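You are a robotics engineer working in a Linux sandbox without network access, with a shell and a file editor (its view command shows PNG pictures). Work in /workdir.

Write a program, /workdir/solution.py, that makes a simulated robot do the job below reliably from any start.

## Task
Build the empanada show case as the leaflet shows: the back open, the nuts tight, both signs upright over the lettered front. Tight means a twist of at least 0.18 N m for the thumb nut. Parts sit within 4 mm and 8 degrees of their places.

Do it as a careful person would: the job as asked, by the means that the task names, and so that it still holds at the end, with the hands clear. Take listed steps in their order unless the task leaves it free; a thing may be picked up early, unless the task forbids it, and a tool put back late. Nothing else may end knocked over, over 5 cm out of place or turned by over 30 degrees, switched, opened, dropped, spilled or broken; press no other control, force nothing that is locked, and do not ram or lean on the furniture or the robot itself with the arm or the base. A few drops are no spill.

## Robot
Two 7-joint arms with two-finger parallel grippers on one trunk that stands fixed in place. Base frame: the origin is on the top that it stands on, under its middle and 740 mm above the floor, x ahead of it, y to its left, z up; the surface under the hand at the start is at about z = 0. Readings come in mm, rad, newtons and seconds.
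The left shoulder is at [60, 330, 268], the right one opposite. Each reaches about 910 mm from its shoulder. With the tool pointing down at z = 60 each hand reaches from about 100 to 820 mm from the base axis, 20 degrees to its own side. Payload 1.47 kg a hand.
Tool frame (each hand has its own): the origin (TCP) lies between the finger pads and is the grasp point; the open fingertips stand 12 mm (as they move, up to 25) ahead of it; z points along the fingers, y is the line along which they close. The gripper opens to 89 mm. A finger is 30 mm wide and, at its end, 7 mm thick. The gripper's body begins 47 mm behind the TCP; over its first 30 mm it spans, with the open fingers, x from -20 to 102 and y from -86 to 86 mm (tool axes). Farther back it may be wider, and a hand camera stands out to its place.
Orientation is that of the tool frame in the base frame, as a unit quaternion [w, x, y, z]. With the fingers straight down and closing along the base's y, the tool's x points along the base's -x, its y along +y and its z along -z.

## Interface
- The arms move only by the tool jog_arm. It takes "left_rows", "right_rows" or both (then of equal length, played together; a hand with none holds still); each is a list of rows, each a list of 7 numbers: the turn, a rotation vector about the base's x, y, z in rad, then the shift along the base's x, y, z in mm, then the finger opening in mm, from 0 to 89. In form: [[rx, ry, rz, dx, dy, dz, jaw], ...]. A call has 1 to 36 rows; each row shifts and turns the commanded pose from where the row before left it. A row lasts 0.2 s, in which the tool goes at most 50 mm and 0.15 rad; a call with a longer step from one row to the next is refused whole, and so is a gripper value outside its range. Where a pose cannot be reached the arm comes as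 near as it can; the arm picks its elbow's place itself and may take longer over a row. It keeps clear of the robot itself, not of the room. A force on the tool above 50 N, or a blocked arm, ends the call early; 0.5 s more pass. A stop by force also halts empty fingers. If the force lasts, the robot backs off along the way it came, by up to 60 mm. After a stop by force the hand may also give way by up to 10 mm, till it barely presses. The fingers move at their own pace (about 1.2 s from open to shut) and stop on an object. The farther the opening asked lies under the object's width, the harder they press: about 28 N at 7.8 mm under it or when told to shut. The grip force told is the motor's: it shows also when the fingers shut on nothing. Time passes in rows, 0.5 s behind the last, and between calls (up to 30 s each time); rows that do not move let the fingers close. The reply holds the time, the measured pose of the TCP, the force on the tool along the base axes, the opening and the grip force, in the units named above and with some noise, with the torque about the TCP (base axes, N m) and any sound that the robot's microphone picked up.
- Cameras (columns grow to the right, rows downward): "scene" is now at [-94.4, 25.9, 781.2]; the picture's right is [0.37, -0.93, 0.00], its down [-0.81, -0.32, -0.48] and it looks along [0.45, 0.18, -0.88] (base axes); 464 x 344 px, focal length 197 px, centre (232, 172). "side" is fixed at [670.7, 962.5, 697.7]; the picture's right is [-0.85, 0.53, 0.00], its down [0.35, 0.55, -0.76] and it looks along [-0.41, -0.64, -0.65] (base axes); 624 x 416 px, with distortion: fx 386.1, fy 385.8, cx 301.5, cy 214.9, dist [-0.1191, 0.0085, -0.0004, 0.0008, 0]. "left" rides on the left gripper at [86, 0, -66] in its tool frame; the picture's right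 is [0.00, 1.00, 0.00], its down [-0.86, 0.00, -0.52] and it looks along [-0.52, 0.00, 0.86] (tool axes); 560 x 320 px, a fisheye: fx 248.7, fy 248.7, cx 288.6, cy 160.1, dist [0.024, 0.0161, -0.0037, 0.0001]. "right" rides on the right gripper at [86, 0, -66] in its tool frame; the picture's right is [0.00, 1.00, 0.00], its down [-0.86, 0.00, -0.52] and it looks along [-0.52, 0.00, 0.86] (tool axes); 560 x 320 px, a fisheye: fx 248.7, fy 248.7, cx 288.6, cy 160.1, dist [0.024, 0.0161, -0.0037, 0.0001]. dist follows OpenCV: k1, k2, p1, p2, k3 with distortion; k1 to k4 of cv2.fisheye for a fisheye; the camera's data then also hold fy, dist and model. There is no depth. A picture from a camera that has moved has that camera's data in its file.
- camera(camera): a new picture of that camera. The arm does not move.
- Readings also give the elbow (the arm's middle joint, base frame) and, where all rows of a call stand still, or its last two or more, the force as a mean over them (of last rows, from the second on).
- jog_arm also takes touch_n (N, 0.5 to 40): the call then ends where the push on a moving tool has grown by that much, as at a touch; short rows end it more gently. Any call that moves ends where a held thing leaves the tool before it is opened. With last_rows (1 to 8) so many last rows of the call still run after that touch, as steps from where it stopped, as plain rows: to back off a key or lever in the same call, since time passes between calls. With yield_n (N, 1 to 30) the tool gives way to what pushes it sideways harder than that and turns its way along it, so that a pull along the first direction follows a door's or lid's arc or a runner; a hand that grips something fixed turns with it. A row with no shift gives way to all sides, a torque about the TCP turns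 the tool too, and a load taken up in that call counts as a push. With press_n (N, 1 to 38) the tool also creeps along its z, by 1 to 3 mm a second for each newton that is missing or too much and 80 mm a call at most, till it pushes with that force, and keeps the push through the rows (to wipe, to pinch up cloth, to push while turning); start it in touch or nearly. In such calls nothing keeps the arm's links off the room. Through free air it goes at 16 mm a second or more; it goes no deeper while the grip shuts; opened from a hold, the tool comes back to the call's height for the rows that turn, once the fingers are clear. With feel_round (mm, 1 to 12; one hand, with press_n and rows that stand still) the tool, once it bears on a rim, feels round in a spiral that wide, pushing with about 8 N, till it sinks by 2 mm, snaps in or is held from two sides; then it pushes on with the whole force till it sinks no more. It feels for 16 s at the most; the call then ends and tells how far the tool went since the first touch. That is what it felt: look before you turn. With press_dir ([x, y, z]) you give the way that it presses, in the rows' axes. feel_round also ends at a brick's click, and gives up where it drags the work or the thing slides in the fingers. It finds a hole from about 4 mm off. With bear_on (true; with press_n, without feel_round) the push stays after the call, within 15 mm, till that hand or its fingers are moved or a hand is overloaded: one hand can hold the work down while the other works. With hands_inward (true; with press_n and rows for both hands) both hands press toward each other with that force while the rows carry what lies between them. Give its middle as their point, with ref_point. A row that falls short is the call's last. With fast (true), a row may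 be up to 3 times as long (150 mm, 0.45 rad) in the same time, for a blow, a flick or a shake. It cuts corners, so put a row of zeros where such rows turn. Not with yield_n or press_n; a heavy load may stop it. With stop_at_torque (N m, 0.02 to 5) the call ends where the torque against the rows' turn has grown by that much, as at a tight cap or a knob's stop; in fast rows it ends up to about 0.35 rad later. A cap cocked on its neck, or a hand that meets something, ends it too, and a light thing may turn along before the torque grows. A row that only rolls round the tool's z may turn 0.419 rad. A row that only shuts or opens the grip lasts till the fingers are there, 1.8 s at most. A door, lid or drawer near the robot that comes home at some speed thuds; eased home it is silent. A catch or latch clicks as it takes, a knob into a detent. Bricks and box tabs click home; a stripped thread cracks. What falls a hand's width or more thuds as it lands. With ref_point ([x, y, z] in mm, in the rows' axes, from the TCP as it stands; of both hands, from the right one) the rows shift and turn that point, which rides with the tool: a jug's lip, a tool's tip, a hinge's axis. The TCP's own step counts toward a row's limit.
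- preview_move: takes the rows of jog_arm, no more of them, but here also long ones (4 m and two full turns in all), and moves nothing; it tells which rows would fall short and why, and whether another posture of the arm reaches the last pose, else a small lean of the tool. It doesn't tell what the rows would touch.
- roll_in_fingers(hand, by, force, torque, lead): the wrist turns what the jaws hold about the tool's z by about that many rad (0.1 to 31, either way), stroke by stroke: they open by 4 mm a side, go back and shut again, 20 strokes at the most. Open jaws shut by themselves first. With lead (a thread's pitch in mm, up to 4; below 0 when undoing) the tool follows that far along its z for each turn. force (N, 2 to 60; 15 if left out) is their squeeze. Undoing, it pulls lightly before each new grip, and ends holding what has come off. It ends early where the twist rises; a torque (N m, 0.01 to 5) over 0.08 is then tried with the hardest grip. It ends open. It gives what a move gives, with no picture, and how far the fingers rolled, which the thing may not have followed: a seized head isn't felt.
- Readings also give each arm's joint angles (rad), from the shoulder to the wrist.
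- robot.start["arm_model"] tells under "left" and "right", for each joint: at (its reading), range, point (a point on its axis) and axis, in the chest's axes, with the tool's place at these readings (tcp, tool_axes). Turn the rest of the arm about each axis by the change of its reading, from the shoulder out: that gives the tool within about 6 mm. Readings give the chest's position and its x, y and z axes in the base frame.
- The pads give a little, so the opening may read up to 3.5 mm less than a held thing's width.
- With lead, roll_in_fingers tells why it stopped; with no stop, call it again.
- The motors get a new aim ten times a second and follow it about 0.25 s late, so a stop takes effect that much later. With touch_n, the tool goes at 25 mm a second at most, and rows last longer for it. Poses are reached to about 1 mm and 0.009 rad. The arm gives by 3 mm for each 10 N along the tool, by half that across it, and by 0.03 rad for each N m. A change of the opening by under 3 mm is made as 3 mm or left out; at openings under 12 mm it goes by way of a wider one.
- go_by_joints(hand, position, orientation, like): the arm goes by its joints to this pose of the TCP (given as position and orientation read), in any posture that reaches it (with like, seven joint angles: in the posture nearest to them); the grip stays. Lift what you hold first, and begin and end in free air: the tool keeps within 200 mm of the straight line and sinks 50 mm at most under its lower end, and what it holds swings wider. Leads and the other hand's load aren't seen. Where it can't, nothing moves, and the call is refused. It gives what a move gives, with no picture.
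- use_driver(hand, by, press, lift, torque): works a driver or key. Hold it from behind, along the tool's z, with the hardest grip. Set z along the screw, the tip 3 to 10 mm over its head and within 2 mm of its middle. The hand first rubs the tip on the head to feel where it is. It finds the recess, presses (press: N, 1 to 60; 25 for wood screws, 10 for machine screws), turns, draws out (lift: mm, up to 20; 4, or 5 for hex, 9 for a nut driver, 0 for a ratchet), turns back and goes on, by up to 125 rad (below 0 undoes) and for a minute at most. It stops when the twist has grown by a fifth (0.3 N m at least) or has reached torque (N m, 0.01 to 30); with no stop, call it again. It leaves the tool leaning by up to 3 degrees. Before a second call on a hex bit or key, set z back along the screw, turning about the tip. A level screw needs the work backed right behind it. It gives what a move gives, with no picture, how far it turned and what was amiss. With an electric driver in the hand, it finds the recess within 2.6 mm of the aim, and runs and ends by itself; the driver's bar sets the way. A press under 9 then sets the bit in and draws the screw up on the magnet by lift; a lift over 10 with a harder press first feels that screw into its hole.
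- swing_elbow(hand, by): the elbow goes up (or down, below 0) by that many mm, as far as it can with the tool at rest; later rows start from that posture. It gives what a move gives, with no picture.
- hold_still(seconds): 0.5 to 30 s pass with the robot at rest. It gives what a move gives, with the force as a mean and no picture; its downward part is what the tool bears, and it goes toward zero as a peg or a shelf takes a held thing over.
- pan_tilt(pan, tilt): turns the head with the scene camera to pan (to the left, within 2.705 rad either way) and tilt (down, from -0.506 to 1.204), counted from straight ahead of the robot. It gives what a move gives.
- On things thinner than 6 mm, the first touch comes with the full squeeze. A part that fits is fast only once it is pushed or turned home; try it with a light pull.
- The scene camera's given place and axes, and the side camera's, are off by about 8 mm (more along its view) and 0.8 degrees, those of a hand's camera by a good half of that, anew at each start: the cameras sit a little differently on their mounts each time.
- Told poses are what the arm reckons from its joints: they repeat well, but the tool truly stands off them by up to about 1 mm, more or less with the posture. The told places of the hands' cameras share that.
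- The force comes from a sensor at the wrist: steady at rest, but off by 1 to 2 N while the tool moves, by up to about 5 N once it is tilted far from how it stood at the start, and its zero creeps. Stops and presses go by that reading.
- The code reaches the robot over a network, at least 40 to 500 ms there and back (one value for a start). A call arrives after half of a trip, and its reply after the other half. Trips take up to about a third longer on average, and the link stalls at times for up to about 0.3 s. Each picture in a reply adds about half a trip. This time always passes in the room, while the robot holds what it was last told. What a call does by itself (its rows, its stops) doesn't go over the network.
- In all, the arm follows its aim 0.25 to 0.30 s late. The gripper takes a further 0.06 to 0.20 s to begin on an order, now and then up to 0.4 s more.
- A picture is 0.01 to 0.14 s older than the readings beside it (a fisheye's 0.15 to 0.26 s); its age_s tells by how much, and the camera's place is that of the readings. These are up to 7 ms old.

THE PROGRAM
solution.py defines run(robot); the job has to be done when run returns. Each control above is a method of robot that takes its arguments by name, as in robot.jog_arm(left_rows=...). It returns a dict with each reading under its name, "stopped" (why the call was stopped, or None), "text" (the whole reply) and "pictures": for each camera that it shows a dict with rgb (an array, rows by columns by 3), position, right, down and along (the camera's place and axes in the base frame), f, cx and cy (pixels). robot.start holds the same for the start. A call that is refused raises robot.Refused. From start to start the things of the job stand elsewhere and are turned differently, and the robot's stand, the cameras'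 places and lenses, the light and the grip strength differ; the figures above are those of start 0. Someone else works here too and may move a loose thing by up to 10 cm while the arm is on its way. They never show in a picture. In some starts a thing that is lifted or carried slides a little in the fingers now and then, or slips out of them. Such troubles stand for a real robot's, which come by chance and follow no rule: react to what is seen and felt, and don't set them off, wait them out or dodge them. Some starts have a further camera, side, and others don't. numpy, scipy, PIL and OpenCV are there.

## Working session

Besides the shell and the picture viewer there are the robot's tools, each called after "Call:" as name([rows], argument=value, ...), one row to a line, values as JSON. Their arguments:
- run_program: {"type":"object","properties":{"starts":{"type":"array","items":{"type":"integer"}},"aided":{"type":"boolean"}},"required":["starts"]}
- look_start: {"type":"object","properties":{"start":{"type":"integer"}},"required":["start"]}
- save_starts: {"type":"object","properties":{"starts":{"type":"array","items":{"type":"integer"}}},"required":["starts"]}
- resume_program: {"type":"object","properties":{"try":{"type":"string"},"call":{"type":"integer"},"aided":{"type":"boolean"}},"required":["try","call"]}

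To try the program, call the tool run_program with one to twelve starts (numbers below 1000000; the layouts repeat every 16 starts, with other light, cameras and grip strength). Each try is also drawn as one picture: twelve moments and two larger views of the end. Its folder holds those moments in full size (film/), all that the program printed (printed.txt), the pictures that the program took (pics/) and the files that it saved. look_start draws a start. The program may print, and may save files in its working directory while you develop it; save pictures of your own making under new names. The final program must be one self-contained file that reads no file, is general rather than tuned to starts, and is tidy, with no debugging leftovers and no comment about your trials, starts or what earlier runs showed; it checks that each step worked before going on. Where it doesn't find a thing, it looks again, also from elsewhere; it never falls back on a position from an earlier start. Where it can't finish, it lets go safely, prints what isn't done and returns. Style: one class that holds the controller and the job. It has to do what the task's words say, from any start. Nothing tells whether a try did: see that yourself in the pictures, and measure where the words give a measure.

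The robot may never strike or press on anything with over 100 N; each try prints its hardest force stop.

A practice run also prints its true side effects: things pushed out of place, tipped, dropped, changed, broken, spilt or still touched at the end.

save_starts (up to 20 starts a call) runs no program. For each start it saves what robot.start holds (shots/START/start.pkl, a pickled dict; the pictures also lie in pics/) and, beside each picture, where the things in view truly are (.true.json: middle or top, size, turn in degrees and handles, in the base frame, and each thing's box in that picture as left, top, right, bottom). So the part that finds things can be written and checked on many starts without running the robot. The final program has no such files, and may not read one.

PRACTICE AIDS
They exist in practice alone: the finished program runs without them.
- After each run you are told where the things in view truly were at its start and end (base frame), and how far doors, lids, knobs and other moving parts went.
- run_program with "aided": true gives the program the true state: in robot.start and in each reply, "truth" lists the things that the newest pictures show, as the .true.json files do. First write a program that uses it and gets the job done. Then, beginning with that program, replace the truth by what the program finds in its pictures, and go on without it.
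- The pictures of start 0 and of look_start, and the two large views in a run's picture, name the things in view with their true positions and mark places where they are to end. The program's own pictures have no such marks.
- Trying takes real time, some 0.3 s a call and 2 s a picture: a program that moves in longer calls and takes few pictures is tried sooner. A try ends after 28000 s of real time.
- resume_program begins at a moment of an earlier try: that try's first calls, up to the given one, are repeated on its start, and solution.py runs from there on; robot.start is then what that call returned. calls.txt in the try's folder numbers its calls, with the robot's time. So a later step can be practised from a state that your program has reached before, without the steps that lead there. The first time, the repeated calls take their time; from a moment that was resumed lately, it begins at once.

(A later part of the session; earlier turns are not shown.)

```bash
cd /workdir && mkdir -p bak/033 && cp -r src bak/033/ && ls runs | tail -30 && wc -l src/*.py && cat mk.sh && cat src/a_head.py
```

```text
030_start71
030_start72
030_start73
030_start74
030_start75
031_start0
031_start11
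031_start2
031_start3
031_start4
031_start5
031_start51
031_start6
031_start67
032_start0
032_start11
032_start2
032_start3
033_start80
033_start81
033_start82
033_start83
033_start84
033_start85
033_start86
033_start87
033_start88
033_start89
033_start90
033_start91
  416 src/a_head.py
  241 src/b_move.py
  260 src/b_see.py
  205 src/c_find.py
  194 src/c_hand.py
  287 src/c_job.py
  155 src/dev.py
 1758 total
#!/bin/bash
# mk.sh [final | python expression for ONLY] [experiment file]
cd /workdir; cat src/a_head.py src/b_move.py src/b_see.py src/c_*.py > solution.py
if [ "$1" != final ]; then cat src/dev.py >> solution.py; echo "ONLY = ${1:-None}" >> solution.py; [ -n "$2" ] && cat $2 >> solution.py; fi
python3 -m py_compile solution.py && wc -l solution.py
"""Builds the empanada show case.

Things are found in the pictures of a hand camera: roughly by colour and shape on
a plan of the table, then exactly by fitting their edges. Lengths are in mm and
angles in degrees. Poses are 4 x 4 matrices in the robot's base frame. A thing's
own frame lies in the middle of its underside, with x along its length; the case
has its lettered front towards its -y.
"""
import itertools
from contextlib import suppress
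from types import SimpleNamespace

import cv2
import numpy as np
from numpy.linalg import inv, norm
from scipy.ndimage import gaussian_filter
from scipy.optimize import least_squares
from scipy.spatial.transform import Rotation

# Half length, half width and height.
SIZE = {
    'base': (120, 80, 27), 'roof': (120, 80, 8), 'tray': (75, 42.5, 20),
    'tea light': (19, 19, 16), 'nut': (13, 13, 13), 'post': (12, 12, 120),
    'long pane': (94.5, 2, 118), 'short pane': (54.5, 2, 118),
    'black sign': (28, 3, 44), 'yellow sign': (28, 3, 44),
    'post rack': (113.5, 20, 8), 'pane rack': (109, 56, 8), 'sign rack': (39, 39.5, 8),
}
COUNT = {'tea light': 2, 'post': 4, 'short pane': 2, 'nut': 4}
ROUND = ('tea light', 'nut')
PANES = ('long pane', 'short pane')
SIGNS = ('black sign', 'yellow sign')
RACKS = {
    'pane rack': [('long pane', 0, 45), ('short pane', 45, 0), ('short pane', -45, -45)],
    'post rack': [('post', x, 0) for x in (-90, -30, 30, 90)],
    'sign rack': [('yellow sign', 0, 24), ('black sign', 0, -24)],
}
RODS = [(102, -62), (102, 62), (-102, 62), (-102, -62)]
RINGS = (-28, 28)
HOLDERS = {'black sign': (-42, -52), 'yellow sign': (42, -52)}
HANDLE = 4  # how far the roof's handle lies behind its middle
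DECK, LEDGE, EAVES, ROOF_TOP, HOLDER_TOP, ROD_TOP = 27, 53, 147, 155, 166, 167  # heights of the case
COLLAR = 4  # height of the narrow foot of a nut
PITCH = 1.0  # of the rods' thread
TIGHT = 0.24  # N m

# Height of the TCP over the thing's underside, its width there, and the opening to come with.
GRASP = {
    'tea light': (31, 38, 58), 'tray': (16.5, 85, 89), 'post': (105, 24, 42),
    'long pane': (105, 4, 24), 'short pane': (105, 4, 24), 'roof': (37, 20, 46),
    'nut': (28.5, 26, 46), 'black sign': (46, 6, 24), 'yellow sign': (46, 6, 24),
}
SEARCH = (0, 1.2, -1.2, 2.4, -2.4, 0.6, -0.6, 3.6, -3.6)  # sideways offsets at which a slot is tried
CRUISE = 315  # height at which the TCP crosses the table
SURVEY = [(400, 560, 180), (300, 400, 90), (400, 300, 180), (300, 200, -90),
          (220, -20, -90), (300, -170, 180), (380, 0, 180)]  # x, y and yaw of the hand

# Colour contrasts that mark an edge; ANY takes every change of colour.
RED, WARM, YELLOW, DARK, BLACK, ANY = (1, -.5, -.5), (1, 0, -1), (.3, .7, -1), (-.5, -.5, 0), (-1.3, 0, .8), (0, 0, 0)

DOWN = np.diag([-1.0, 1.0, -1.0, 1.0])  # the tool with its fingers straight down
TABLE = ((0, -360), (640, 720))  # the area in which things are sought
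BENCH = ((210, -180), (360, 560))  # the area in which things may be set down


class Trouble(Exception):
    """A step did not go as planned."""


class OutOfReach(Trouble):
    """The arm could not follow."""


class Thing(SimpleNamespace):
    """A part or a rack: its kind, its pose, and its slot (rack, x, y) if it stands in one."""

    def __init__(self, kind, where, slot=None):
        super().__init__(kind=kind, where=where, slot=slot)

    @property
    def astray(self):
        """Whether it is neither in its rack nor, if it has none, upright on the table."""
        if self.kind in ('post', *PANES, *SIGNS):
            return not self.slot
        return norm(self.where[2] - [0, 0, 1, 0]) > 0.01


def pose(x=0, y=0, z=0, roll=0, pitch=0, yaw=0):
    """A shift and a turn, the latter given as a rotation vector."""
    matrix = np.eye(4)
    matrix[:3, :3] = cv2.Rodrigues(np.radians([float(roll), pitch, yaw]))[0]
    matrix[:3, 3] = x, y, z
    return matrix


def at(frame, points):
    return np.asarray(points, float) @ frame[:3, :3].T + frame[:3, 3]


def heading(frame):
    return np.degrees(np.arctan2(frame[1, 0], frame[0, 0]))


def slant(frame):
    """How far a frame's z is from the upright, up or down."""
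    return np.degrees(np.arccos(min(1, abs(frame[2, 2]))))


def apart(a, b):
    """Distance of two poses in plan."""
    return norm(a[:2, 3] - b[:2, 3])


def difference(a, b):
    """The shift and the rotation vector that lead from pose a to pose b."""
    return np.r_[b[:3, 3] - a[:3, 3], Rotation.from_matrix(b[:3, :3] @ a[:3, :3].T).as_rotvec(degrees=True)]


def between(a, b, share):
    change = share * difference(a, b)
    result = pose(0, 0, 0, *change[3:]) @ a
    result[:3, 3] = a[:3, 3] + change[:3]
    return result


def nearest(poses, other):
    return min(poses, key=lambda where: norm(difference(where, other)[3:]))


def halves(kind):
    return np.multiply(SIZE[kind], (1, 1, 0.5))


def middle(kind, where):
    return where @ pose(z=halves(kind)[2])


def flipped(kind, where):
    """The pose of a thing turned upside down in its place."""
    return where @ pose(z=SIZE[kind][2], roll=180)


def turns(kind):
    """The turns about the upright after which a thing has the same outline."""
    return range(0, 360, 15 if kind in ROUND else 90 if kind in ('post', 'sign rack') else 180)


def ramp(value, zero, one):
    return np.clip((value - zero) / (one - zero), 0, 1)


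def fingertip(opening):
    """How far the fingertips stand ahead of the TCP."""
    return np.interp(opening, (0, 26, 38, 60, 89), (24.7, 25.2, 24.2, 21.0, 12.2))


def block(low, high, step):
    """Points that fill a box."""
    axes = [np.linspace(a, b, int(np.ceil((b - a) / step)) + 1) for a, b in zip(low, high)]
    return np.stack(np.meshgrid(*axes), -1).reshape(-1, len(axes))


def hand_points(opening):
    """Points that fill the hand and its camera, in the tool's frame."""
    gap, tip = opening / 2, fingertip(opening)
    finger = np.vstack([block((-15, gap, tip - 14), (15, gap + 8, tip), 6),
                        block((-15, gap, tip - 40), (15, gap + 16, tip - 14), 8),
                        block((-15, gap, -47), (15, gap + 44, tip - 42), 8)])
    boxes = [((-22, -42 - gap, -77), (22, 42 + gap, -47)), ((-42, -58, -250), (42, 58, -77)),
             ((70, -17, -100), (115, 17, -47)), ((-57, -20, -135), (100, 20, -77))]
    return np.vstack([finger, finger * [1, -1, 1], *(block(low, high, 10) for low, high in boxes)])


def bulk(kind):
    """Upright boxes that hold a thing: rows of x, y, half length, half width and height."""
    boxes = [(0, 0, *SIZE[kind])]
    if kind == 'base':
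        boxes += [(x, y, 3, 3, ROD_TOP) for x, y in RODS] + [(x, 0, 12, 48, LEDGE + 9) for x in (-70, 70)]
    if kind == 'roof':
        boxes += [(0, HANDLE, 28, 10, 34)] + [(x, y, 32, 7, 19) for x, y in HOLDERS.values()]
    if kind == 'tray':
        boxes = [(0, 0, 75, 42.5, 2)] + [box for k in (1, -1) for box in ((71 * k, 0, 4, 42.5, 20), (0, 38.5 * k, 75, 4, 20))]
    for part, x, y in RACKS.get(kind, []):
        boxes += [(x, y, 3, 3, 26) if part == 'post' else (x, y, SIZE[part][0] + 7, 9, 26 if part in PANES else 20)]
    return boxes


def corners(kind):
    """The corners of a thing, about its middle."""
    return halves(kind) * list(itertools.product((-1, 1), repeat=3))


def rested(kind, where):
    """A measured pose, made level and put on the table if it is as good as that."""
    centre = middle(kind, where)
    axis = abs(centre[2, :3]).argmax()
    x, y, _ = np.degrees(centre[:3, axis] * np.sign(centre[2, axis]))
    level = pose(*centre[:3, 3], roll=y, pitch=-x) @ pose(*-centre[:3, 3]) @ centre
    if abs(at(level, corners(kind)) - at(centre, corners(kind)))[:, 2].max() > 4:
        return where
    if level[2, 3] < halves(kind)[axis] + 4:
        level[2, 3] = halves(kind)[axis]
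    return level @ pose(z=-halves(kind)[2])


def pinches(kind, where, leans):
    """Tool poses that take a post or a sign by its flanks near its top, leaning by some angles from its upright.

    One corner of the fingertips reaches nearly across the thing. A post has two tops.
    """
    if kind == 'post':
        height, depth, tip, ends, sides = 98, 9, 25, (where, flipped(kind, where)), turns(kind)
    else:
        height, depth, tip, ends, sides = 37, 2.5, 21.5, (where,), (90, 270)
    return [end @ pose(z=height, yaw=turn) @ pose(-side * depth, pitch=side * lean) @ pose(15 * side, 0, tip) @ DOWN
            if lean <= 90 else end @ pose(z=height - 30, yaw=turn) @ pose(-side * depth, pitch=side * lean) @ pose(-15 * side, 0, tip) @ DOWN
            for end in ends for turn in sides for side in (1, -1) for lean in leans]


def rim_pinches(kind, where, lean, offset):
    """Tool poses that take a round thing by its rim at an offset in the tool's x, leaning by an angle from its upright."""
    centre = where @ pose(z=(SIZE[kind][2] + COLLAR * (kind == 'nut')) / 2)
    spin = np.degrees(np.arctan2(where[2, 1], where[2, 0]))  # keeps the fingers' closing line level
    return [centre @ pose(yaw=spin + turn) @ pose(pitch=-lean) @ pose(offset, 0, 23.5 if offset else 18) @ DOWN
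            for turn in (turns(kind) if slant(where) < 45 else (0, 180))]


def edge_bites(kind, where):
    """Places at which a pane can be taken and then stood upright.

    Each is the pane's pose with that edge as its top, a frame on the edge with z towards the hand and y on the
    upper side, the turn of the hand that keeps its camera off the pane, and how far the hand is from square.
    """
    half, _, height = SIZE[kind]
    places = [(x, height, 0, 0) for x in np.linspace(17 - half, half - 17, 7)]
    for k in (1, -1):
        places += [(k * x, height, k * lean, lean) for x in (0, half / 2, half - 12) for lean in (22, 45)]
        places += [(k * half, height - down, k * 55, 35) for down in (15, 40)]
    bites = []
    for end in (where, flipped(kind, where)):
        end = end @ pose(yaw=180 * (end[2, 1] < 0))
        bites += [(end, end @ pose(x, 0, z, pitch=lean), side, askew)
                  for x, z, lean, askew in places for side in (0, 180) if lean * (side - 90) <= 0]
    return bites


def moved(frame, edges):
    return np.c_[at(frame, edges[:, :3]), edges[:, 3:6] @ frame[:3, :3].T, edges[:, 6:]]


# An edge is a row of point, direction and contrast, with the thing on its left.

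def line(a, b, count, contrast=ANY):
    a, b = np.array(a, float), np.array(b, float)
    share = (np.arange(count)[:, None] + 0.5) / count
    return np.hstack([a + share * (b - a), np.tile([*(b - a) / norm(b - a), *contrast], (count, 1))])


def circle(x, y, z, radius, count, contrast=ANY):
    angle = np.linspace(0, 2 * np.pi, count, endpoint=False)
    c, s, o = np.cos(angle), np.sin(angle), np.zeros(count)
    return np.c_[x + radius * c, y + radius * s, z + o, -s, c, o, np.tile(contrast, (count, 1))]


def rounded(edges, radius, eye):
    """The outline, seen from the eye, of edges that are rounded by a radius."""
    outward = np.cross(edges[:, 3:6], eye - edges[:, :3])
    return np.c_[edges[:, :3] + radius * outward / norm(outward, axis=1)[:, None], edges[:, 3:]]


def tube(axis, radius, eye):
    return rounded(np.vstack([axis, axis * [1, 1, 1, -1, -1, -1, 1, 1, 1]]), radius, eye)


def rim(half_x, half_y, top, inset, step, contrast=ANY, foot=None, eye=None, x=0, y=0):
    """The sides of a rectangle; with a foot, those that face the eye are taken down there."""
    sides = []
    for normal, out, half in (((1, 0), half_x, half_y), ((0, 1), half_y, half_x),
                              ((-1, 0), half_x, half_y), ((0, -1), half_y, half_x)):
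        centre = np.array([x + out * normal[0], y + out * normal[1], top], float)
        if foot is not None and (eye - centre)[:2] @ normal > 0:
            centre[2] = foot
        along = np.array([-normal[1], normal[0], 0]) * max(half - inset, 0.5)
        sides.append(line(centre - along, centre + along, max(2, int(2 * norm(along) / step)), contrast))
    return np.vstack(sides)


def flanks(half_x, half_y, low, high, count, eye, contrast=ANY):
    """The two upright edges that bound a box as seen from the eye."""
    feet = np.array(list(itertools.product((-half_x, half_x), (-half_y, half_y))))
    sight = (feet - eye[:2]) @ [1, 1j]
    bearing = np.angle(sight / -(eye[0] + 1j * eye[1]))
    left, right = feet[bearing.argmax()], feet[bearing.argmin()]
    return np.vstack([line((*left, high), (*left, low), count, contrast),
                      line((*right, low), (*right, high), count, contrast)])


def trim(kind):
    """The red lines on a pane: left, right, top and bottom."""
    x = SIZE[kind][0] - 13.6
    return np.vstack([line((side, 0, 20), (side, 0, 98), 16, RED) for side in (-x, x)]
                     + [line((6 - x, 0, z), (x - 6, 0, z), 24, RED) for z in (109.5, 8.5)])


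def silhouette(kind, eye, contrast):
    """The edges that bound a box-shaped thing as seen from the eye."""
    edges = []
    for shift in range(3):
        frame = pose(z=SIZE[kind][2] / 2)
        frame[:3, :3] = np.roll(np.eye(3), shift, 1)
        a, b, c = np.roll(halves(kind), shift)
        edges.append(moved(frame, flanks(a, b, -0.9 * c, 0.9 * c, int(c / 3) + 1, at(inv(frame), eye), contrast)))
    return np.vstack(edges)


def drum(radius, low, high, count, eye):
    """The edges of a cylinder that show from an eye."""
    ends = []
    for z, shows in ((high, eye[2] > high), (low, eye[2] < low)):
        end = circle(0, 0, z, radius - 0.3 * shows, count)
        facing = ((eye - end[:, :3]) * end[:, :3])[:, :2].sum(1) > 0
        ends.append(end if shows else end[facing][::2])
    return np.vstack(ends)


def outline(kind, eye, fallen):
    """The edges of a thing that show from an eye, both in the thing's frame."""
    if kind == 'ring':
        return tube(circle(0, 0, 3, 21.9, 20, YELLOW), 2.2, eye)
    if kind == 'rod':
        return tube(line((0, 0, 60), (0, 0, 150), 14), 2.8, eye)
    if kind == 'rod tip':
        return np.vstack([tube(line((0, 0, 155), (0, 0, 165), 5), 2.8, eye), circle(0, 0, ROD_TOP, 2.5, 8)])
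    half_x, half_y, height = SIZE[kind]
    if kind == 'base':
        bound = rim(half_x - 2.8, half_y - 2.8, height - 2.8, 28, 4, RED, 3.8, eye)
        facing = bound[bound[:, 2] < 10, :]
        brow = np.c_[facing[:, :2] + 1.8 * facing[:, [4, 3]] * [1, -1], np.full(len(facing), height - 0.7), facing[:, 3:]]
        return np.vstack([rounded(bound, 2.8, eye), brow])
    if kind == 'roof':
        return np.vstack([rounded(rim(half_x - 0.5, half_y - 0.5, height - 0.5, 4, 5, WARM, 0.5, eye), 0.5, eye)]
                         + [rim(28.7, 3.6, HOLDER_TOP - EAVES, 1.5, 3, DARK, x=x, y=y) for x, y in HOLDERS.values()])
    if kind in RACKS:
        return rim(half_x, half_y, height, 4, 4, WARM, 0, eye)
    if kind == 'tray':
        sides, bends = rim(73.8, 41, height - 0.2, 8, 5, DARK), circle(0, 0, height - 0.2, 6.5, 48, DARK)
        bends[:, :2] += np.sign(bends[:, :2]) * [67.3, 34.5]
        wall_shows = np.cross(sides[:, 3:6], eye - sides[:, :3])[:, 2] > 0.05 * eye[2]
        return np.vstack([sides[wall_shows], bends[np.arange(48) % 12 > 0]])
    if kind in ROUND:
        low = COLLAR * (kind == 'nut')
        edges = [drum(half_x, low, height, 40, eye)]
        if fallen:
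            edges.append(tube(line((0, 0, low), (0, 0, height), 4), half_x, eye))
        if kind == 'nut' and eye[2] > height:
            edges.append(circle(0, 0, height, 3, 16))
        if kind == 'nut' and eye[2] < 0:
            edges += [circle(0, 0, 0, 2.7, 12), drum(6, 0, low, 16, eye)]
        return np.vstack(edges)
    if kind == 'post' and fallen:
        slot = np.vstack([line((12, y, 5), (12, y, height - 5), 8) for y in (-3.2, 3.2)])
        return np.vstack([moved(pose(yaw=turn), slot) for turn in turns(kind) if at(pose(yaw=-turn), eye)[0] > 0.4 * norm(eye[:2])]
                         + [silhouette(kind, eye, ANY)])
    if kind == 'post':
        quarter = np.vstack([line((11.7, -11, height), (11.7, -4, height), 4),
                             line((11.7, 4, height), (11.7, 11, height), 4),
                             line((11, -3.2, height), (8, -3.2, height), 2),
                             line((8, 3.2, height), (11, 3.2, height), 2),
                             line((6.8, -2.5, height), (6.8, 2.5, height), 2),
                             line((3.7, 2.8, height), (3.7, -2.8, height), 3)])
        return np.vstack([moved(pose(yaw=turn), quarter) for turn in turns(kind)]
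                         + [flanks(11.8, 11.8, 4, height - 4, 16, eye)])
    if kind in PANES:
        return tube(trim(kind)[:None if fallen else -24], 2.2, eye)
    contrast = YELLOW if kind == 'yellow sign' else BLACK
    if fallen:
        return silhouette(kind, eye, contrast)
    top = rim(half_x - 0.3, half_y - 0.3, height, 1, 2.5, contrast)
    far = np.cross(top[:, 3:6], eye - top[:, :3])[:, 2] > 0
    return np.vstack([top[far], flanks(half_x - 0.2, half_y - 0.2, 14, height - 2, 12, eye, contrast)])


def stencil(kind):
    """How a thing looks from above: rows of (tint, height, weight, points in plan)."""
    half_x, half_y, height = SIZE[kind]
    margin = 8 if kind in ROUND else 14
    points = block((-half_x - margin, -half_y - margin), (half_x + margin, half_y + margin), margin / 10)
    if kind in ROUND:
        beyond = norm(points, axis=1) - half_x
    else:
        beyond = (abs(points) - [half_x, half_y]).max(1)
    inside, around = points[beyond < -1], points[(beyond > 3) & (beyond < margin)]
    if kind == 'tea light':
        return [('ring', height, 0.8, points[abs(beyond) < 1]), ('cream', height, 0.4, inside),
                ('cream', height, -0.4, around), ('warm', height, -1, inside), ('dark', height, -0.5, inside)]
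    if kind == 'nut':
        return [('ring', height, 0.5, points[abs(beyond) < 1]), ('yellow', height, 0.6, inside),
                ('warm', height, -0.8, around)]
    tint = {'base': 'red', 'tray': 'dark'}.get(kind, 'wood')
    rows = [(tint, height, 1, inside), (tint, height, -1, around)]
    if kind == 'roof':
        front = block((-74, -59), (74, -45), 1)
        rows += [('yellow', 19, 0.3, front), ('yellow', 19, -0.3, -front)]
    return rows


def cloud(kind):
    """How a thing looks in space: its tint, and points about its middle that have that tint and that have not."""
    if kind in PANES:
        inside = trim(kind)[::2, :3] - [0, 0, halves(kind)[2]]
        return 'trim', inside, np.vstack([inside[::2] * 0.75, inside[1::2] * 1.25])
    half = halves(kind)
    spread = (half + 14) * (half > half.min() if kind != 'post' else 1)  # a flat thing counts as its middle plane
    points = np.random.default_rng(0).uniform(-spread, spread, (3000, 3))
    beyond = norm(points, axis=1) - half[0] if kind in ROUND else np.where(spread, abs(points) - half, -99).max(1)
    tint = {'post': 'ribbed', 'black sign': 'black', 'tray': 'dark', 'roof': 'wood'}.get(kind, 'yellow')
    return tint, points[(-12 < beyond) & (beyond < -2)][:50], points[(3 < beyond) & (beyond < 12)][:70]
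```

```bash
cd /workdir && cat src/b_move.py
```

```text
class Builder:
    """Does the job with the left hand; the right one stays out of the way."""

    def __init__(self, robot):
        self.robot = robot
        self.reading = dict(robot.start)
        self.mount = np.eye(4)  # the camera's true place, seen from the told one
        self.white = None  # the camera's colour cast
        self.case = None  # pose of the base
        self.loose, self.built = [], []  # things on the table, and on the case in its frame
        self.held = self.hold = None  # the thing in the hand, and its pose in the tool's frame
        self.width, self.opening = 0, 89  # the width of what the fingers last took, and the opening that frees it
        self.cruise = CRUISE
        self.tried = []  # poses of the tool that the present step has used
        self.use('left')

    # ---------------------------------------------------------------- moving

    def use(self, hand):
        self.hand, self.model = hand, self.robot.start['arm_model'][hand]
        self.shoulder = np.add(self.robot.start['chest position'], self.model['point'][0])
        self.aim, self.jaw = self.tool(), min(self.read('width'), 89)

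    def call(self, control, **arguments):
        reply = getattr(self.robot, control)(**arguments)
        self.reading.update(reply)
        return reply

    def read(self, name):
        return self.reading[f'{self.hand}_{name}']

    def tool(self):
        """The measured pose of the tool."""
        tool = pose(*self.read('position'))
        tool[:3, :3] = Rotation.from_quat(np.roll(self.read('orientation'), -1)).as_matrix()
        return tool

    def rows(self, path, jaws):
        changes = [difference(a, b) for a, b in zip([self.aim, *path], path)]
        return [np.r_[np.radians(c[3:]), c[:3], jaw].tolist() for c, jaw in zip(changes, jaws)]

    def follow(self, path, jaws=None, **options):
        """Leads the tool through a path of one pose a row; tells whether nothing stopped it."""
        jaws = jaws or [self.jaw] * len(path)
        for first in range(0, len(path), 36):
            start, part = self.aim, path[first:first + 36]
            reply = self.call('jog_arm', **{f'{self.hand}_rows': self.rows(part, jaws[first:])}, **options)
            self.aim, self.jaw = part[-1], jaws[first + len(part) - 1]
            short = 'out of reach' in reply['text']
            if "on the row's line" in reply['text']:
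                passed = [between(a, b, k / 20) for a, b in zip([start, *part], part) for k in range(21)]
                self.aim = min(passed, key=lambda where: norm(difference(where, self.tool())))
            elif reply['stopped'] or short or 'press_n' in options:
                self.aim = self.tool()
            if self.held and not self.gripping():
                kind, self.held = self.held.kind, None
                self.loose.append(Thing(kind, pose(z=1) @ self.aim @ self.hold))
                raise Trouble(f'the {kind} left the fingers')
            if short:
                raise OutOfReach('the arm could not reach')
            if reply['stopped']:
                return False
        return True

    def straight(self, target, step):
        change = difference(self.aim, target)
        count = int(max(norm(change[:3]) / step, norm(change[3:]) / min(step, 8))) + 1
        return [between(self.aim, target, (k + 1) / count) for k in range(count)]

    def lead(self, target, step, **options):
        """Moves straight; an arm that falls short gets more tries to find a place for its elbow."""
        for _ in range(2):
            with suppress(OutOfReach):
                return self.follow(self.straight(target, step), **options)
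        return self.follow(self.straight(target, step), **options)

    def move(self, target, step=40):
        """Moves straight through free air."""
        for _ in range(2):
            if not self.lead(target, step):
                raise Trouble('the hand met something')
            miss = difference(target, self.tool())
            if norm(miss[:3]) < 2 and norm(miss[3:]) < 1:
                return
            self.aim = self.tool()  # a press has left the commanded pose elsewhere

    def touch(self, target, force=3, step=3):
        """Moves slowly and straight; tells whether the tool touched something on its way."""
        return not self.lead(target, step, touch_n=force)

    def feel(self, radius):
        """Feels round for the way in, pressing down."""
        self.follow([self.aim] * 3, press_n=8, feel_round=radius)

    def grip(self, opening):
        self.follow([self.aim], [float(np.clip(opening, 0, 89))])

    def gripping(self):
        return -2.5 < self.read('width') - self.width < 2

    def backed(self, tool):
        """The tool drawn back along its fingers and up to cruising height."""
        tool = tool @ pose(z=np.clip((self.cruise - tool[2, 3]) / tool[2, 2], -160, 0))
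        return pose(z=max(0, self.cruise - tool[2, 3])) @ tool

    def polar(self, tool):
        """A pose as bearing and distance from the shoulder, height, and twist of the wrist."""
        x, y = tool[:2, 3] - self.shoulder[:2]
        bearing, yaw = np.degrees([np.arctan2(y, x), np.arctan2(-tool[0, 1], tool[1, 1])])
        return np.array([bearing, np.hypot(x, y), tool[2, 3], (yaw - bearing) % 360 - 180])

    def upright(self, bearing, distance, height, twist):
        return (pose(*self.shoulder[:2], yaw=bearing) @ pose(distance, 0, height, yaw=twist + 180)) @ DOWN

    def posture(self, target):
        """Joint angles for a pose, with the elbow over the line from shoulder to hand if the wrist allows it."""
        points, axes = np.array(self.model['point']), np.array(self.model['axis'])
        home = pose(*self.model['tcp'])
        home[:3, :3] = np.transpose(self.model['tool_axes'])

        def miss(angles):
            arm = pose(*self.robot.start['chest position'])
            for turn, point, axis in zip(np.degrees(angles - self.model['at']), points, axes):
                arm = arm @ pose(*point, *turn * axis) @ pose(*-point)
            return np.r_[((arm @ home - target) / [1, 1, 1, 300]).ravel(), angles[2] / 30, max(0, abs(angles[6]) - 2.9)]

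        bearing, _, _, twist = np.radians(self.polar(target))
        return least_squares(miss, [bearing * axes[0, 2], 0, 0, 1.8, 0, 1.4, twist * axes[6, 2]]).x

    def rise(self):
        """Draws the hand back to cruising height, if need be towards the middle of the table."""
        for share in (0, 0.2, 0.5):
            if self.aim[2, 3] < self.cruise - 3:
                target = self.backed(self.aim)
                target[:2, 3] += share * (np.mean(TABLE, 0) - target[:2, 3])
                with suppress(OutOfReach):
                    self.move(target)

    def sweep(self, target, shares):
        """Poses on a way round the shoulder to a target, at shares of that way."""
        start, end = self.polar(self.aim), self.polar(target)
        leans = inv(self.upright(*start)) @ self.aim, inv(self.upright(*end)) @ target
        return [self.upright(*start + share * (end - start)) @ between(*leans, share) for share in shares]

    def travel(self, target):
        """Rises, then crosses the table to a high pose: by the joints, or with a load in an even sweep."""
        self.rise()
        if not self.held:
            turn = np.roll(Rotation.from_matrix(target[:3, :3]).as_quat(), 1)
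            with suppress(self.robot.Refused):
                stopped = self.call('go_by_joints', hand=self.hand, position=target[:3, 3].tolist(),
                                    orientation=turn.tolist(), like=self.posture(target).tolist())['stopped']
                self.aim = self.tool() if stopped else target
                if not stopped:
                    return
        coarse = self.sweep(target, np.linspace(0, 1, 11))
        pace = max(max(norm(change[:3]) / 46, norm(change[3:]) / 8) for change in map(difference, coarse, coarse[1:]))
        speeds = np.r_[0.3, 0.7, np.ones(max(0, int(10 * pace))), 0.7, 0.3]
        if not self.follow(self.sweep(target, np.cumsum(speeds) / speeds.sum())):
            raise Trouble('the hand met something')

    # ---------------------------------------------------------------- choosing poses

    def things(self, ignore=None):
        """The kind and pose of all that is known."""
        return ([(thing.kind, thing.where) for thing in self.loose if thing is not ignore]
                + [(thing.kind, self.case @ thing.where) for thing in self.built] + [('base', self.case)])

    def fellows(self, kind):
        return [(other, where) for other, where in self.things() if other == kind]

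    @staticmethod
    def gaps(points, things):
        """How far each of some points keeps from some things."""
        gaps = np.full(len(points), 99.0)
        for kind, where in things:
            if norm(np.clip(where[:3, 3], points.min(0), points.max(0)) - where[:3, 3]) < 250:
                local = at(inv(where), points)
                for x, y, half_x, half_y, top in bulk(kind):
                    gaps = np.minimum(gaps, (abs(local - [x, y, top / 2]) - [half_x, half_y, top / 2]).max(1))
        return gaps

    def room(self, points, ignore=None):
        return self.gaps(points, self.things(ignore)).min()

    def berth(self, points):
        """About how far each of some points keeps from the robot's shoulders and its mast."""
        x, y, z = self.shoulder
        columns = ((x, y, 50, 0, z + 60), (x + 12, y, 61, 0, 30), (x, -y, 64, 0, z),
                   (x, -y, 125, z - 90, z + 130), (0, 0, 25, 0, 800), (20, 0, 55, 0, 115))
        return np.min([np.max([norm(points[:, :2] - [x, y], axis=1) - radius, low - points[:, 2], points[:, 2] - high], 0)
                       for x, y, radius, low, high in columns], 0)

    def strain(self, tool):
        """How ill a pose suits the arm, in the same coin as millimetres of missing room."""
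        flange = at(tool, [0, 0, -247]) - self.shoulder
        outward = np.r_[flange[:2], 0] - tool[:3, 2] * (flange[:2] @ tool[:2, 2])
        reach = norm(flange - 76 * outward / norm(outward))
        twist = abs(self.polar(tool)[3])
        return max(0, 165 - reach) + max(0, reach - 630) * 2 + max(0, twist - 140) + 40 * (twist > 165)

    def ranked(self, tools, opening, ignore=None):
        """The poses that leave the hand room, best first.

        Good ones are easy for the arm, upright, not tried yet, and keep away from the leaflet behind the things.
        """
        hand, rated = hand_points(opening), []
        for tool in sorted((tool for tool in tools if tool[2, 2] < -0.47), key=self.strain)[:160]:
            back, high = tool @ pose(z=-50), self.backed(tool)
            way = [tool] if slant(tool) < 3 else [tool, back, between(back, high, 0.35)]
            points = np.vstack([at(where, hand) for where in way])
            x, y, z = points.T
            room = self.room(points, ignore) if z.min() > 0 else -9
            if room > -1:
                room = min(room, self.berth(points).min())
                rated.append((max(0, 20 - room) + 4 * max(0, 4 - room) + max(map(self.strain, [*way, high]))
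                              + 30 * sum(norm(difference(tool, other)) < 14 for other in self.tried)
                              + 12 * (slant(tool) > 8) + slant(tool) / 5 + ((x - 0.3 * z - 400)[y < 330].max(initial=0) / 35) ** 2
                              + abs(self.polar(tool)[3] - self.polar(self.aim)[3]) / 120, tool))
        return [tool for _, tool in sorted(rated, key=lambda pair: pair[0])]

    def reachable(self, stops, path=()):
        """Tells whether the tool can follow a path and then go straight to each of some poses."""
        starts = [[self.aim, *path][-1], *stops]
        path = [*path, *(between(a, b, share) for a, b in zip(starts, stops) for share in (0.03, 0.1, 0.3, 0.6, 0.85, 0.93, 0.97, 1))]
        rows = self.rows(path, itertools.repeat(self.jaw))
        return 'every row is in reach' in self.call('preview_move', **{f'{self.hand}_rows': rows})['text']

    def go_over(self, tools, opening, ignore=None, lift=0):
        """Brings the hand high over the best of some poses that it can reach and leave, and returns that pose."""
        for rank, tool in enumerate(self.ranked(tools, opening, ignore)[:60]):
            high = pose(z=self.cruise - tool[2, 3]) @ tool if self.held else self.backed(tool)
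            stops = [tool, pose(z=lift) @ tool, self.backed(pose(z=lift) @ tool)]
            with suppress(OutOfReach):
                if rank < 2 or self.reachable(stops, self.sweep(high, np.linspace(0.1, 1, 10))):
                    self.travel(high)
                    if self.reachable(stops):
                        return tool
        raise OutOfReach('the arm could not reach')
```

```bash
cd /workdir && cat src/c_hand.py
```

```text
    # ---------------------------------------------------------------- taking and setting down

    def grasps(self, thing):
        """The ways to take a thing, in groups, of which the first that has one within reach is used."""
        kind, where = thing.kind, thing.where
        if kind in ROUND and where[2, 2] < -0.7:  # two quarter turns about a corner of the fingertips right it
            return rim_pinches(kind, where, 120, -12.4), *self.grasps(Thing(kind, flipped(kind, where)))
        if kind in ROUND and where[2, 2] < 0.7:
            return rim_pinches(kind, where, 30, -12.4), rim_pinches(kind, where, 90, 0) + rim_pinches(kind, where, -90, 0)
        if kind in SIGNS and slant(where) > 50 or where[2, 2] < -0.5:
            return pinches(kind, where, (37, 45, 53)), pinches(kind, where, (90, 75, 110, 130))
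        grasps = [where @ pose(0, HANDLE * (kind == 'roof'), GRASP[kind][0], yaw=turn) for turn in turns(kind)]
        if kind in ROUND and (thing.astray or self.cramped(where, thing) > 0):  # lean about the low corner of the fingertips
            grasps += [grasp @ pose(z=(15 - shift) * np.sin(np.radians(lean)) - 26.5, pitch=side * lean) @ pose(-shift * side, 0, 25)
                       for grasp in grasps for lean, shift in ((12, 8), (22, 8), (30, 8), (28, 3), (42, 13), (54, 15)) for side in (1, -1)]
        grasps = [grasp @ DOWN for grasp in grasps]
        if kind != 'post':
            return grasps,
        groups = grasps + pinches(kind, where, (30, 42, 54)), pinches(kind, where, (90, 72))
        return groups if thing.astray else (grasps, *groups)

    def approach(self, groups, opening, thing, lift):
        for tools in groups:
            with suppress(OutOfReach):
                self.tried.append(self.go_over(tools, opening, thing, lift))
                self.jaw = self.opening = opening
                return self.tried[-1]
        raise OutOfReach(f'the hand finds no way to the {thing.kind}')

    def shut_on(self, thing, width):
        self.width = width
        self.grip(width - 9)
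        if not self.gripping():
            raise Trouble(f'the fingers missed the {thing.kind}')
        self.held, self.loose = thing, [other for other in self.loose if other is not thing]

    def take(self, thing):
        """Picks a thing up, looking at it from high up and from close by."""
        kind = thing.kind
        height, width, opening = GRASP[kind]
        by_edges = kind in SIGNS and thing.where[2, 2] < np.cos(np.radians(50))
        if by_edges:
            width, opening = 2 * SIZE[kind][0], 2 * SIZE[kind][0] + 9
        lift = 0 if kind in ROUND else 26  # straight up, out of its rack
        tool = self.approach(self.grasps(thing), opening, thing, lift)
        if kind == 'post' and tool[:3, 2] @ thing.where[:3, 2] > 0:
            thing.where = flipped(kind, thing.where)
        grasp = inv(thing.where) @ tool
        hover = pose(z=height - max(top for *_, top in bulk(kind)) - 40)
        for close in (False, True):
            axis = thing.where[:3, 2]
            self.track_loose(thing, close)
            if axis @ thing.where[:3, 2] < 0:
                grasp = flipped(kind, pose()) @ grasp
            self.move(thing.where @ grasp @ hover)
        if self.touch(pose(z=3 * by_edges) @ thing.where @ grasp, 5, 5):
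            raise Trouble(f'the fingers met something at the {kind}')
        if by_edges and self.touch(pose(z=-6.5) @ self.aim, 1.5, 1):  # down to what it lies on
            self.move(pose(z=1.5) @ self.aim)
        self.shut_on(thing, width)
        missed = (inv(self.tool()) @ thing.where @ grasp)[0, 3]  # the fingers centre it the other way
        self.hold = pose(x=missed) @ inv(grasp)
        self.move(pose(z=lift) @ self.aim if lift else self.aim @ pose(z=-22), 6)
        self.rise()

    def scoop(self, pane):
        """Takes a fallen pane by an edge; if it lies flat, the hand pinches it aslant and tips it up into line."""
        kind, width = pane.kind, GRASP[pane.kind][1]

        def around(edge, side, tilt, depth):
            """The tool with an edge so deep between the fingers, steeper than the pane by a tilt."""
            return edge @ pose(roll=-tilt) @ pose(0, depth * np.tan(np.radians(tilt)) / 2, 25 - depth, yaw=side) @ DOWN

        for tilt, depth, play in ((0, 32, 16), (0, 22, 7), (18, 24, 4), (33, 18, 3.5), (46, 14, 3)):
            bites = [bite for bite in edge_bites(kind, pane.where) if tilt < 20 or bite[3] < 40]
            tools = [around(edge, side, tilt, depth) for _, edge, side, _ in bites]
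            opening = (width + depth * np.sin(np.radians(tilt))) / np.cos(np.radians(tilt)) + 2 * play
            with suppress(OutOfReach):
                tool = self.approach([tools], opening, pane, 60)
                break
        else:
            raise OutOfReach(f'the hand finds no way to the {kind}')
        where, edge, side, _ = bites[[other is tool for other in tools].index(True)]
        self.move(tool @ pose(z=-45))
        if self.touch(tool, 3, 3):
            raise Trouble(f'the fingers met something at the {kind}')
        if tilt:
            hinge = edge @ pose(z=at(inv(edge) @ middle(kind, where), corners(kind))[:, 2].min())
            self.grip(0)
            if not self.follow([around(hinge @ pose(roll=-tipped) @ inv(hinge) @ edge, side, tilt - tipped, depth)
                                for tipped in np.linspace(0, tilt, 2 + tilt // 3)]):
                raise Trouble(f'the {kind} would not tip up')
        self.shut_on(pane, width)
        self.hold = inv(around(edge, side, 0, depth)) @ where
        self.cruise = CRUISE + 85  # it may hang by a corner
        self.move(pose(z=30) @ self.aim, 6)
        self.rise()

    def regrip(self):
        """Stands the held pane on the table between loosened fingers, and brings them to the middle of its top edge."""
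        self.stand()
        pane, self.held, self.cruise = self.held, None, CRUISE
        _, width, self.opening = GRASP[pane.kind]
        self.loose.append(pane)
        self.grip(13)
        self.move(nearest(self.grasps(pane)[0], self.aim), 6)
        self.shut_on(pane, width)
        self.hold = inv(self.aim) @ pane.where
        self.rise()

    def release(self):
        """Lets go and draws the hand back."""
        self.held = None
        self.grip(self.opening)
        self.move(self.aim @ pose(z=-30), 15)
        self.rise()

    def fetch(self, kind):
        """Takes a thing of a kind, a stray one first, and changes the grasp till the fingers point along its upright."""
        if not self.stock(kind):
            raise Trouble(f'no {kind} is in sight')
        thing = min(self.stock(kind), key=lambda thing: (not thing.astray, apart(thing.where, self.case)))
        if kind in PANES and thing.astray:
            self.scoop(thing)
            return self.regrip()
        for _ in range(7):
            unsure = kind == 'nut' and thing.astray  # which way up it is shows only on the table
            self.take(thing)
            if self.hold[2, 2] < -0.995 and not unsure:
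                return
            self.set_down()
        raise Trouble(f'the {kind} could not be taken from above')

    def cramped(self, spot, ignore=None):
        """How ill a spot on the table suits an upright hand, also once the case stands at its full height."""
        beside = (abs(at(inv(self.case), spot[:3, 3])[:2]) - SIZE['base'][:2]).max()
        low, high = at(spot, [[0, 0, 0]]), at(spot, [[0, 0, 95], [0, 0, 250]])
        return (max(0, 45 - self.room(low, ignore)) + max(0, 75 - min(self.room(high, ignore), *self.berth(high), beside))
                + self.strain(self.upright(*self.polar(spot)[:2], 30, 0)))

    def free_spots(self, kind, rest):
        """Poses on open patches of the table: near the hand, and if possible right of the case, out of the panes' way."""
        spots = [pose(x, y) for x, y in block(*BENCH, 30)]
        spots.sort(key=lambda spot: 30 * self.cramped(spot) + apart(spot, self.aim) + 400 * (spot[1, 3] > self.case[1, 3]))
        spots = [spot @ pose(yaw=turn) @ rest for spot in spots[:20] for turn in range(0, 360, 45)]
        spots = (spot for spot in spots if self.room(at(middle(kind, spot), block(-halves(kind), halves(kind), 15))) > 12)
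        if slant(rest) > 45:  # it is to be taken from there with a leaning hand
            spots = (spot for spot in spots if any(self.strain(tool) < 10 for tool in self.ranked(self.grasps(Thing(kind, spot))[0], 65)))
        return list(itertools.islice(spots, 32))

    def free_nuts(self):
        """Moves the nuts away from the arm's foot and from the case, while the hand can still lean over that."""
        def cost(nut):
            return 100 * sum(apart(nut.where, tool) < 20 for tool in self.tried) - self.polar(nut.where)[1]

        for _ in range(4):
            nuts = [nut for nut in self.stock('nut') if nut.astray or self.cramped(nut.where, nut) > 20]
            if nuts:
                self.take(min(nuts, key=cost))
                self.set_down()

    def stand(self, slot=None):
        """Stands the held thing in a slot or on a free patch of the table, or lays it there if it is held from the side.

        A wide thing that lay level goes back to where it was.
        """
        thing, kind, rest = self.held, self.held.kind, pose()
        if self.hold[2, 2] > 0.7:
            rest = flipped(kind, rest)
        elif self.hold[2, 2] > -0.45:
            x, y = -self.hold[2, :2] / norm(self.hold[2, :2])
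            rest = pose(z=SIZE[kind][1], roll=90 * y, pitch=-90 * x) @ pose(z=-halves(kind)[2])
        if slot:
            rack, x, y = slot
            spots = [self.stock(rack)[0].where @ pose(x, y, SIZE[rack][2], yaw=turn) for turn in turns(kind)]
        else:
            spots = [thing.where] * (kind in ('tray', 'roof') and not thing.astray) or self.free_spots(kind, rest)
        tools = [spot @ inv(self.hold) for spot in spots]
        raised = pose(z=max(0, 1 - at(tools[0], hand_points(self.width))[:, 2].min()) if tools else 0)  # for the fingertips
        tool = self.go_over([raised @ tool for tool in tools], self.opening)
        self.move(pose(z=45) @ tool)
        if slot:
            self.enter(SIZE[rack][2] + 10)
        if not self.touch(pose(z=-20) @ tool, 2, 4):
            raise Trouble(f'the {kind} met no table')
        thing.where, thing.slot = inv(raised) @ tool @ self.hold, slot

    def set_down(self):
        """Puts the held thing aside; a pane, which can't stand by itself, goes into its rack."""
        slots = [('pane rack', x, y) for kind, x, y in RACKS['pane rack'] if kind == self.held.kind]
        self.stand(next((slot for slot in slots if all(slot != thing.slot for thing in self.loose)), None))
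        self.loose.append(self.held)
        self.release()
```

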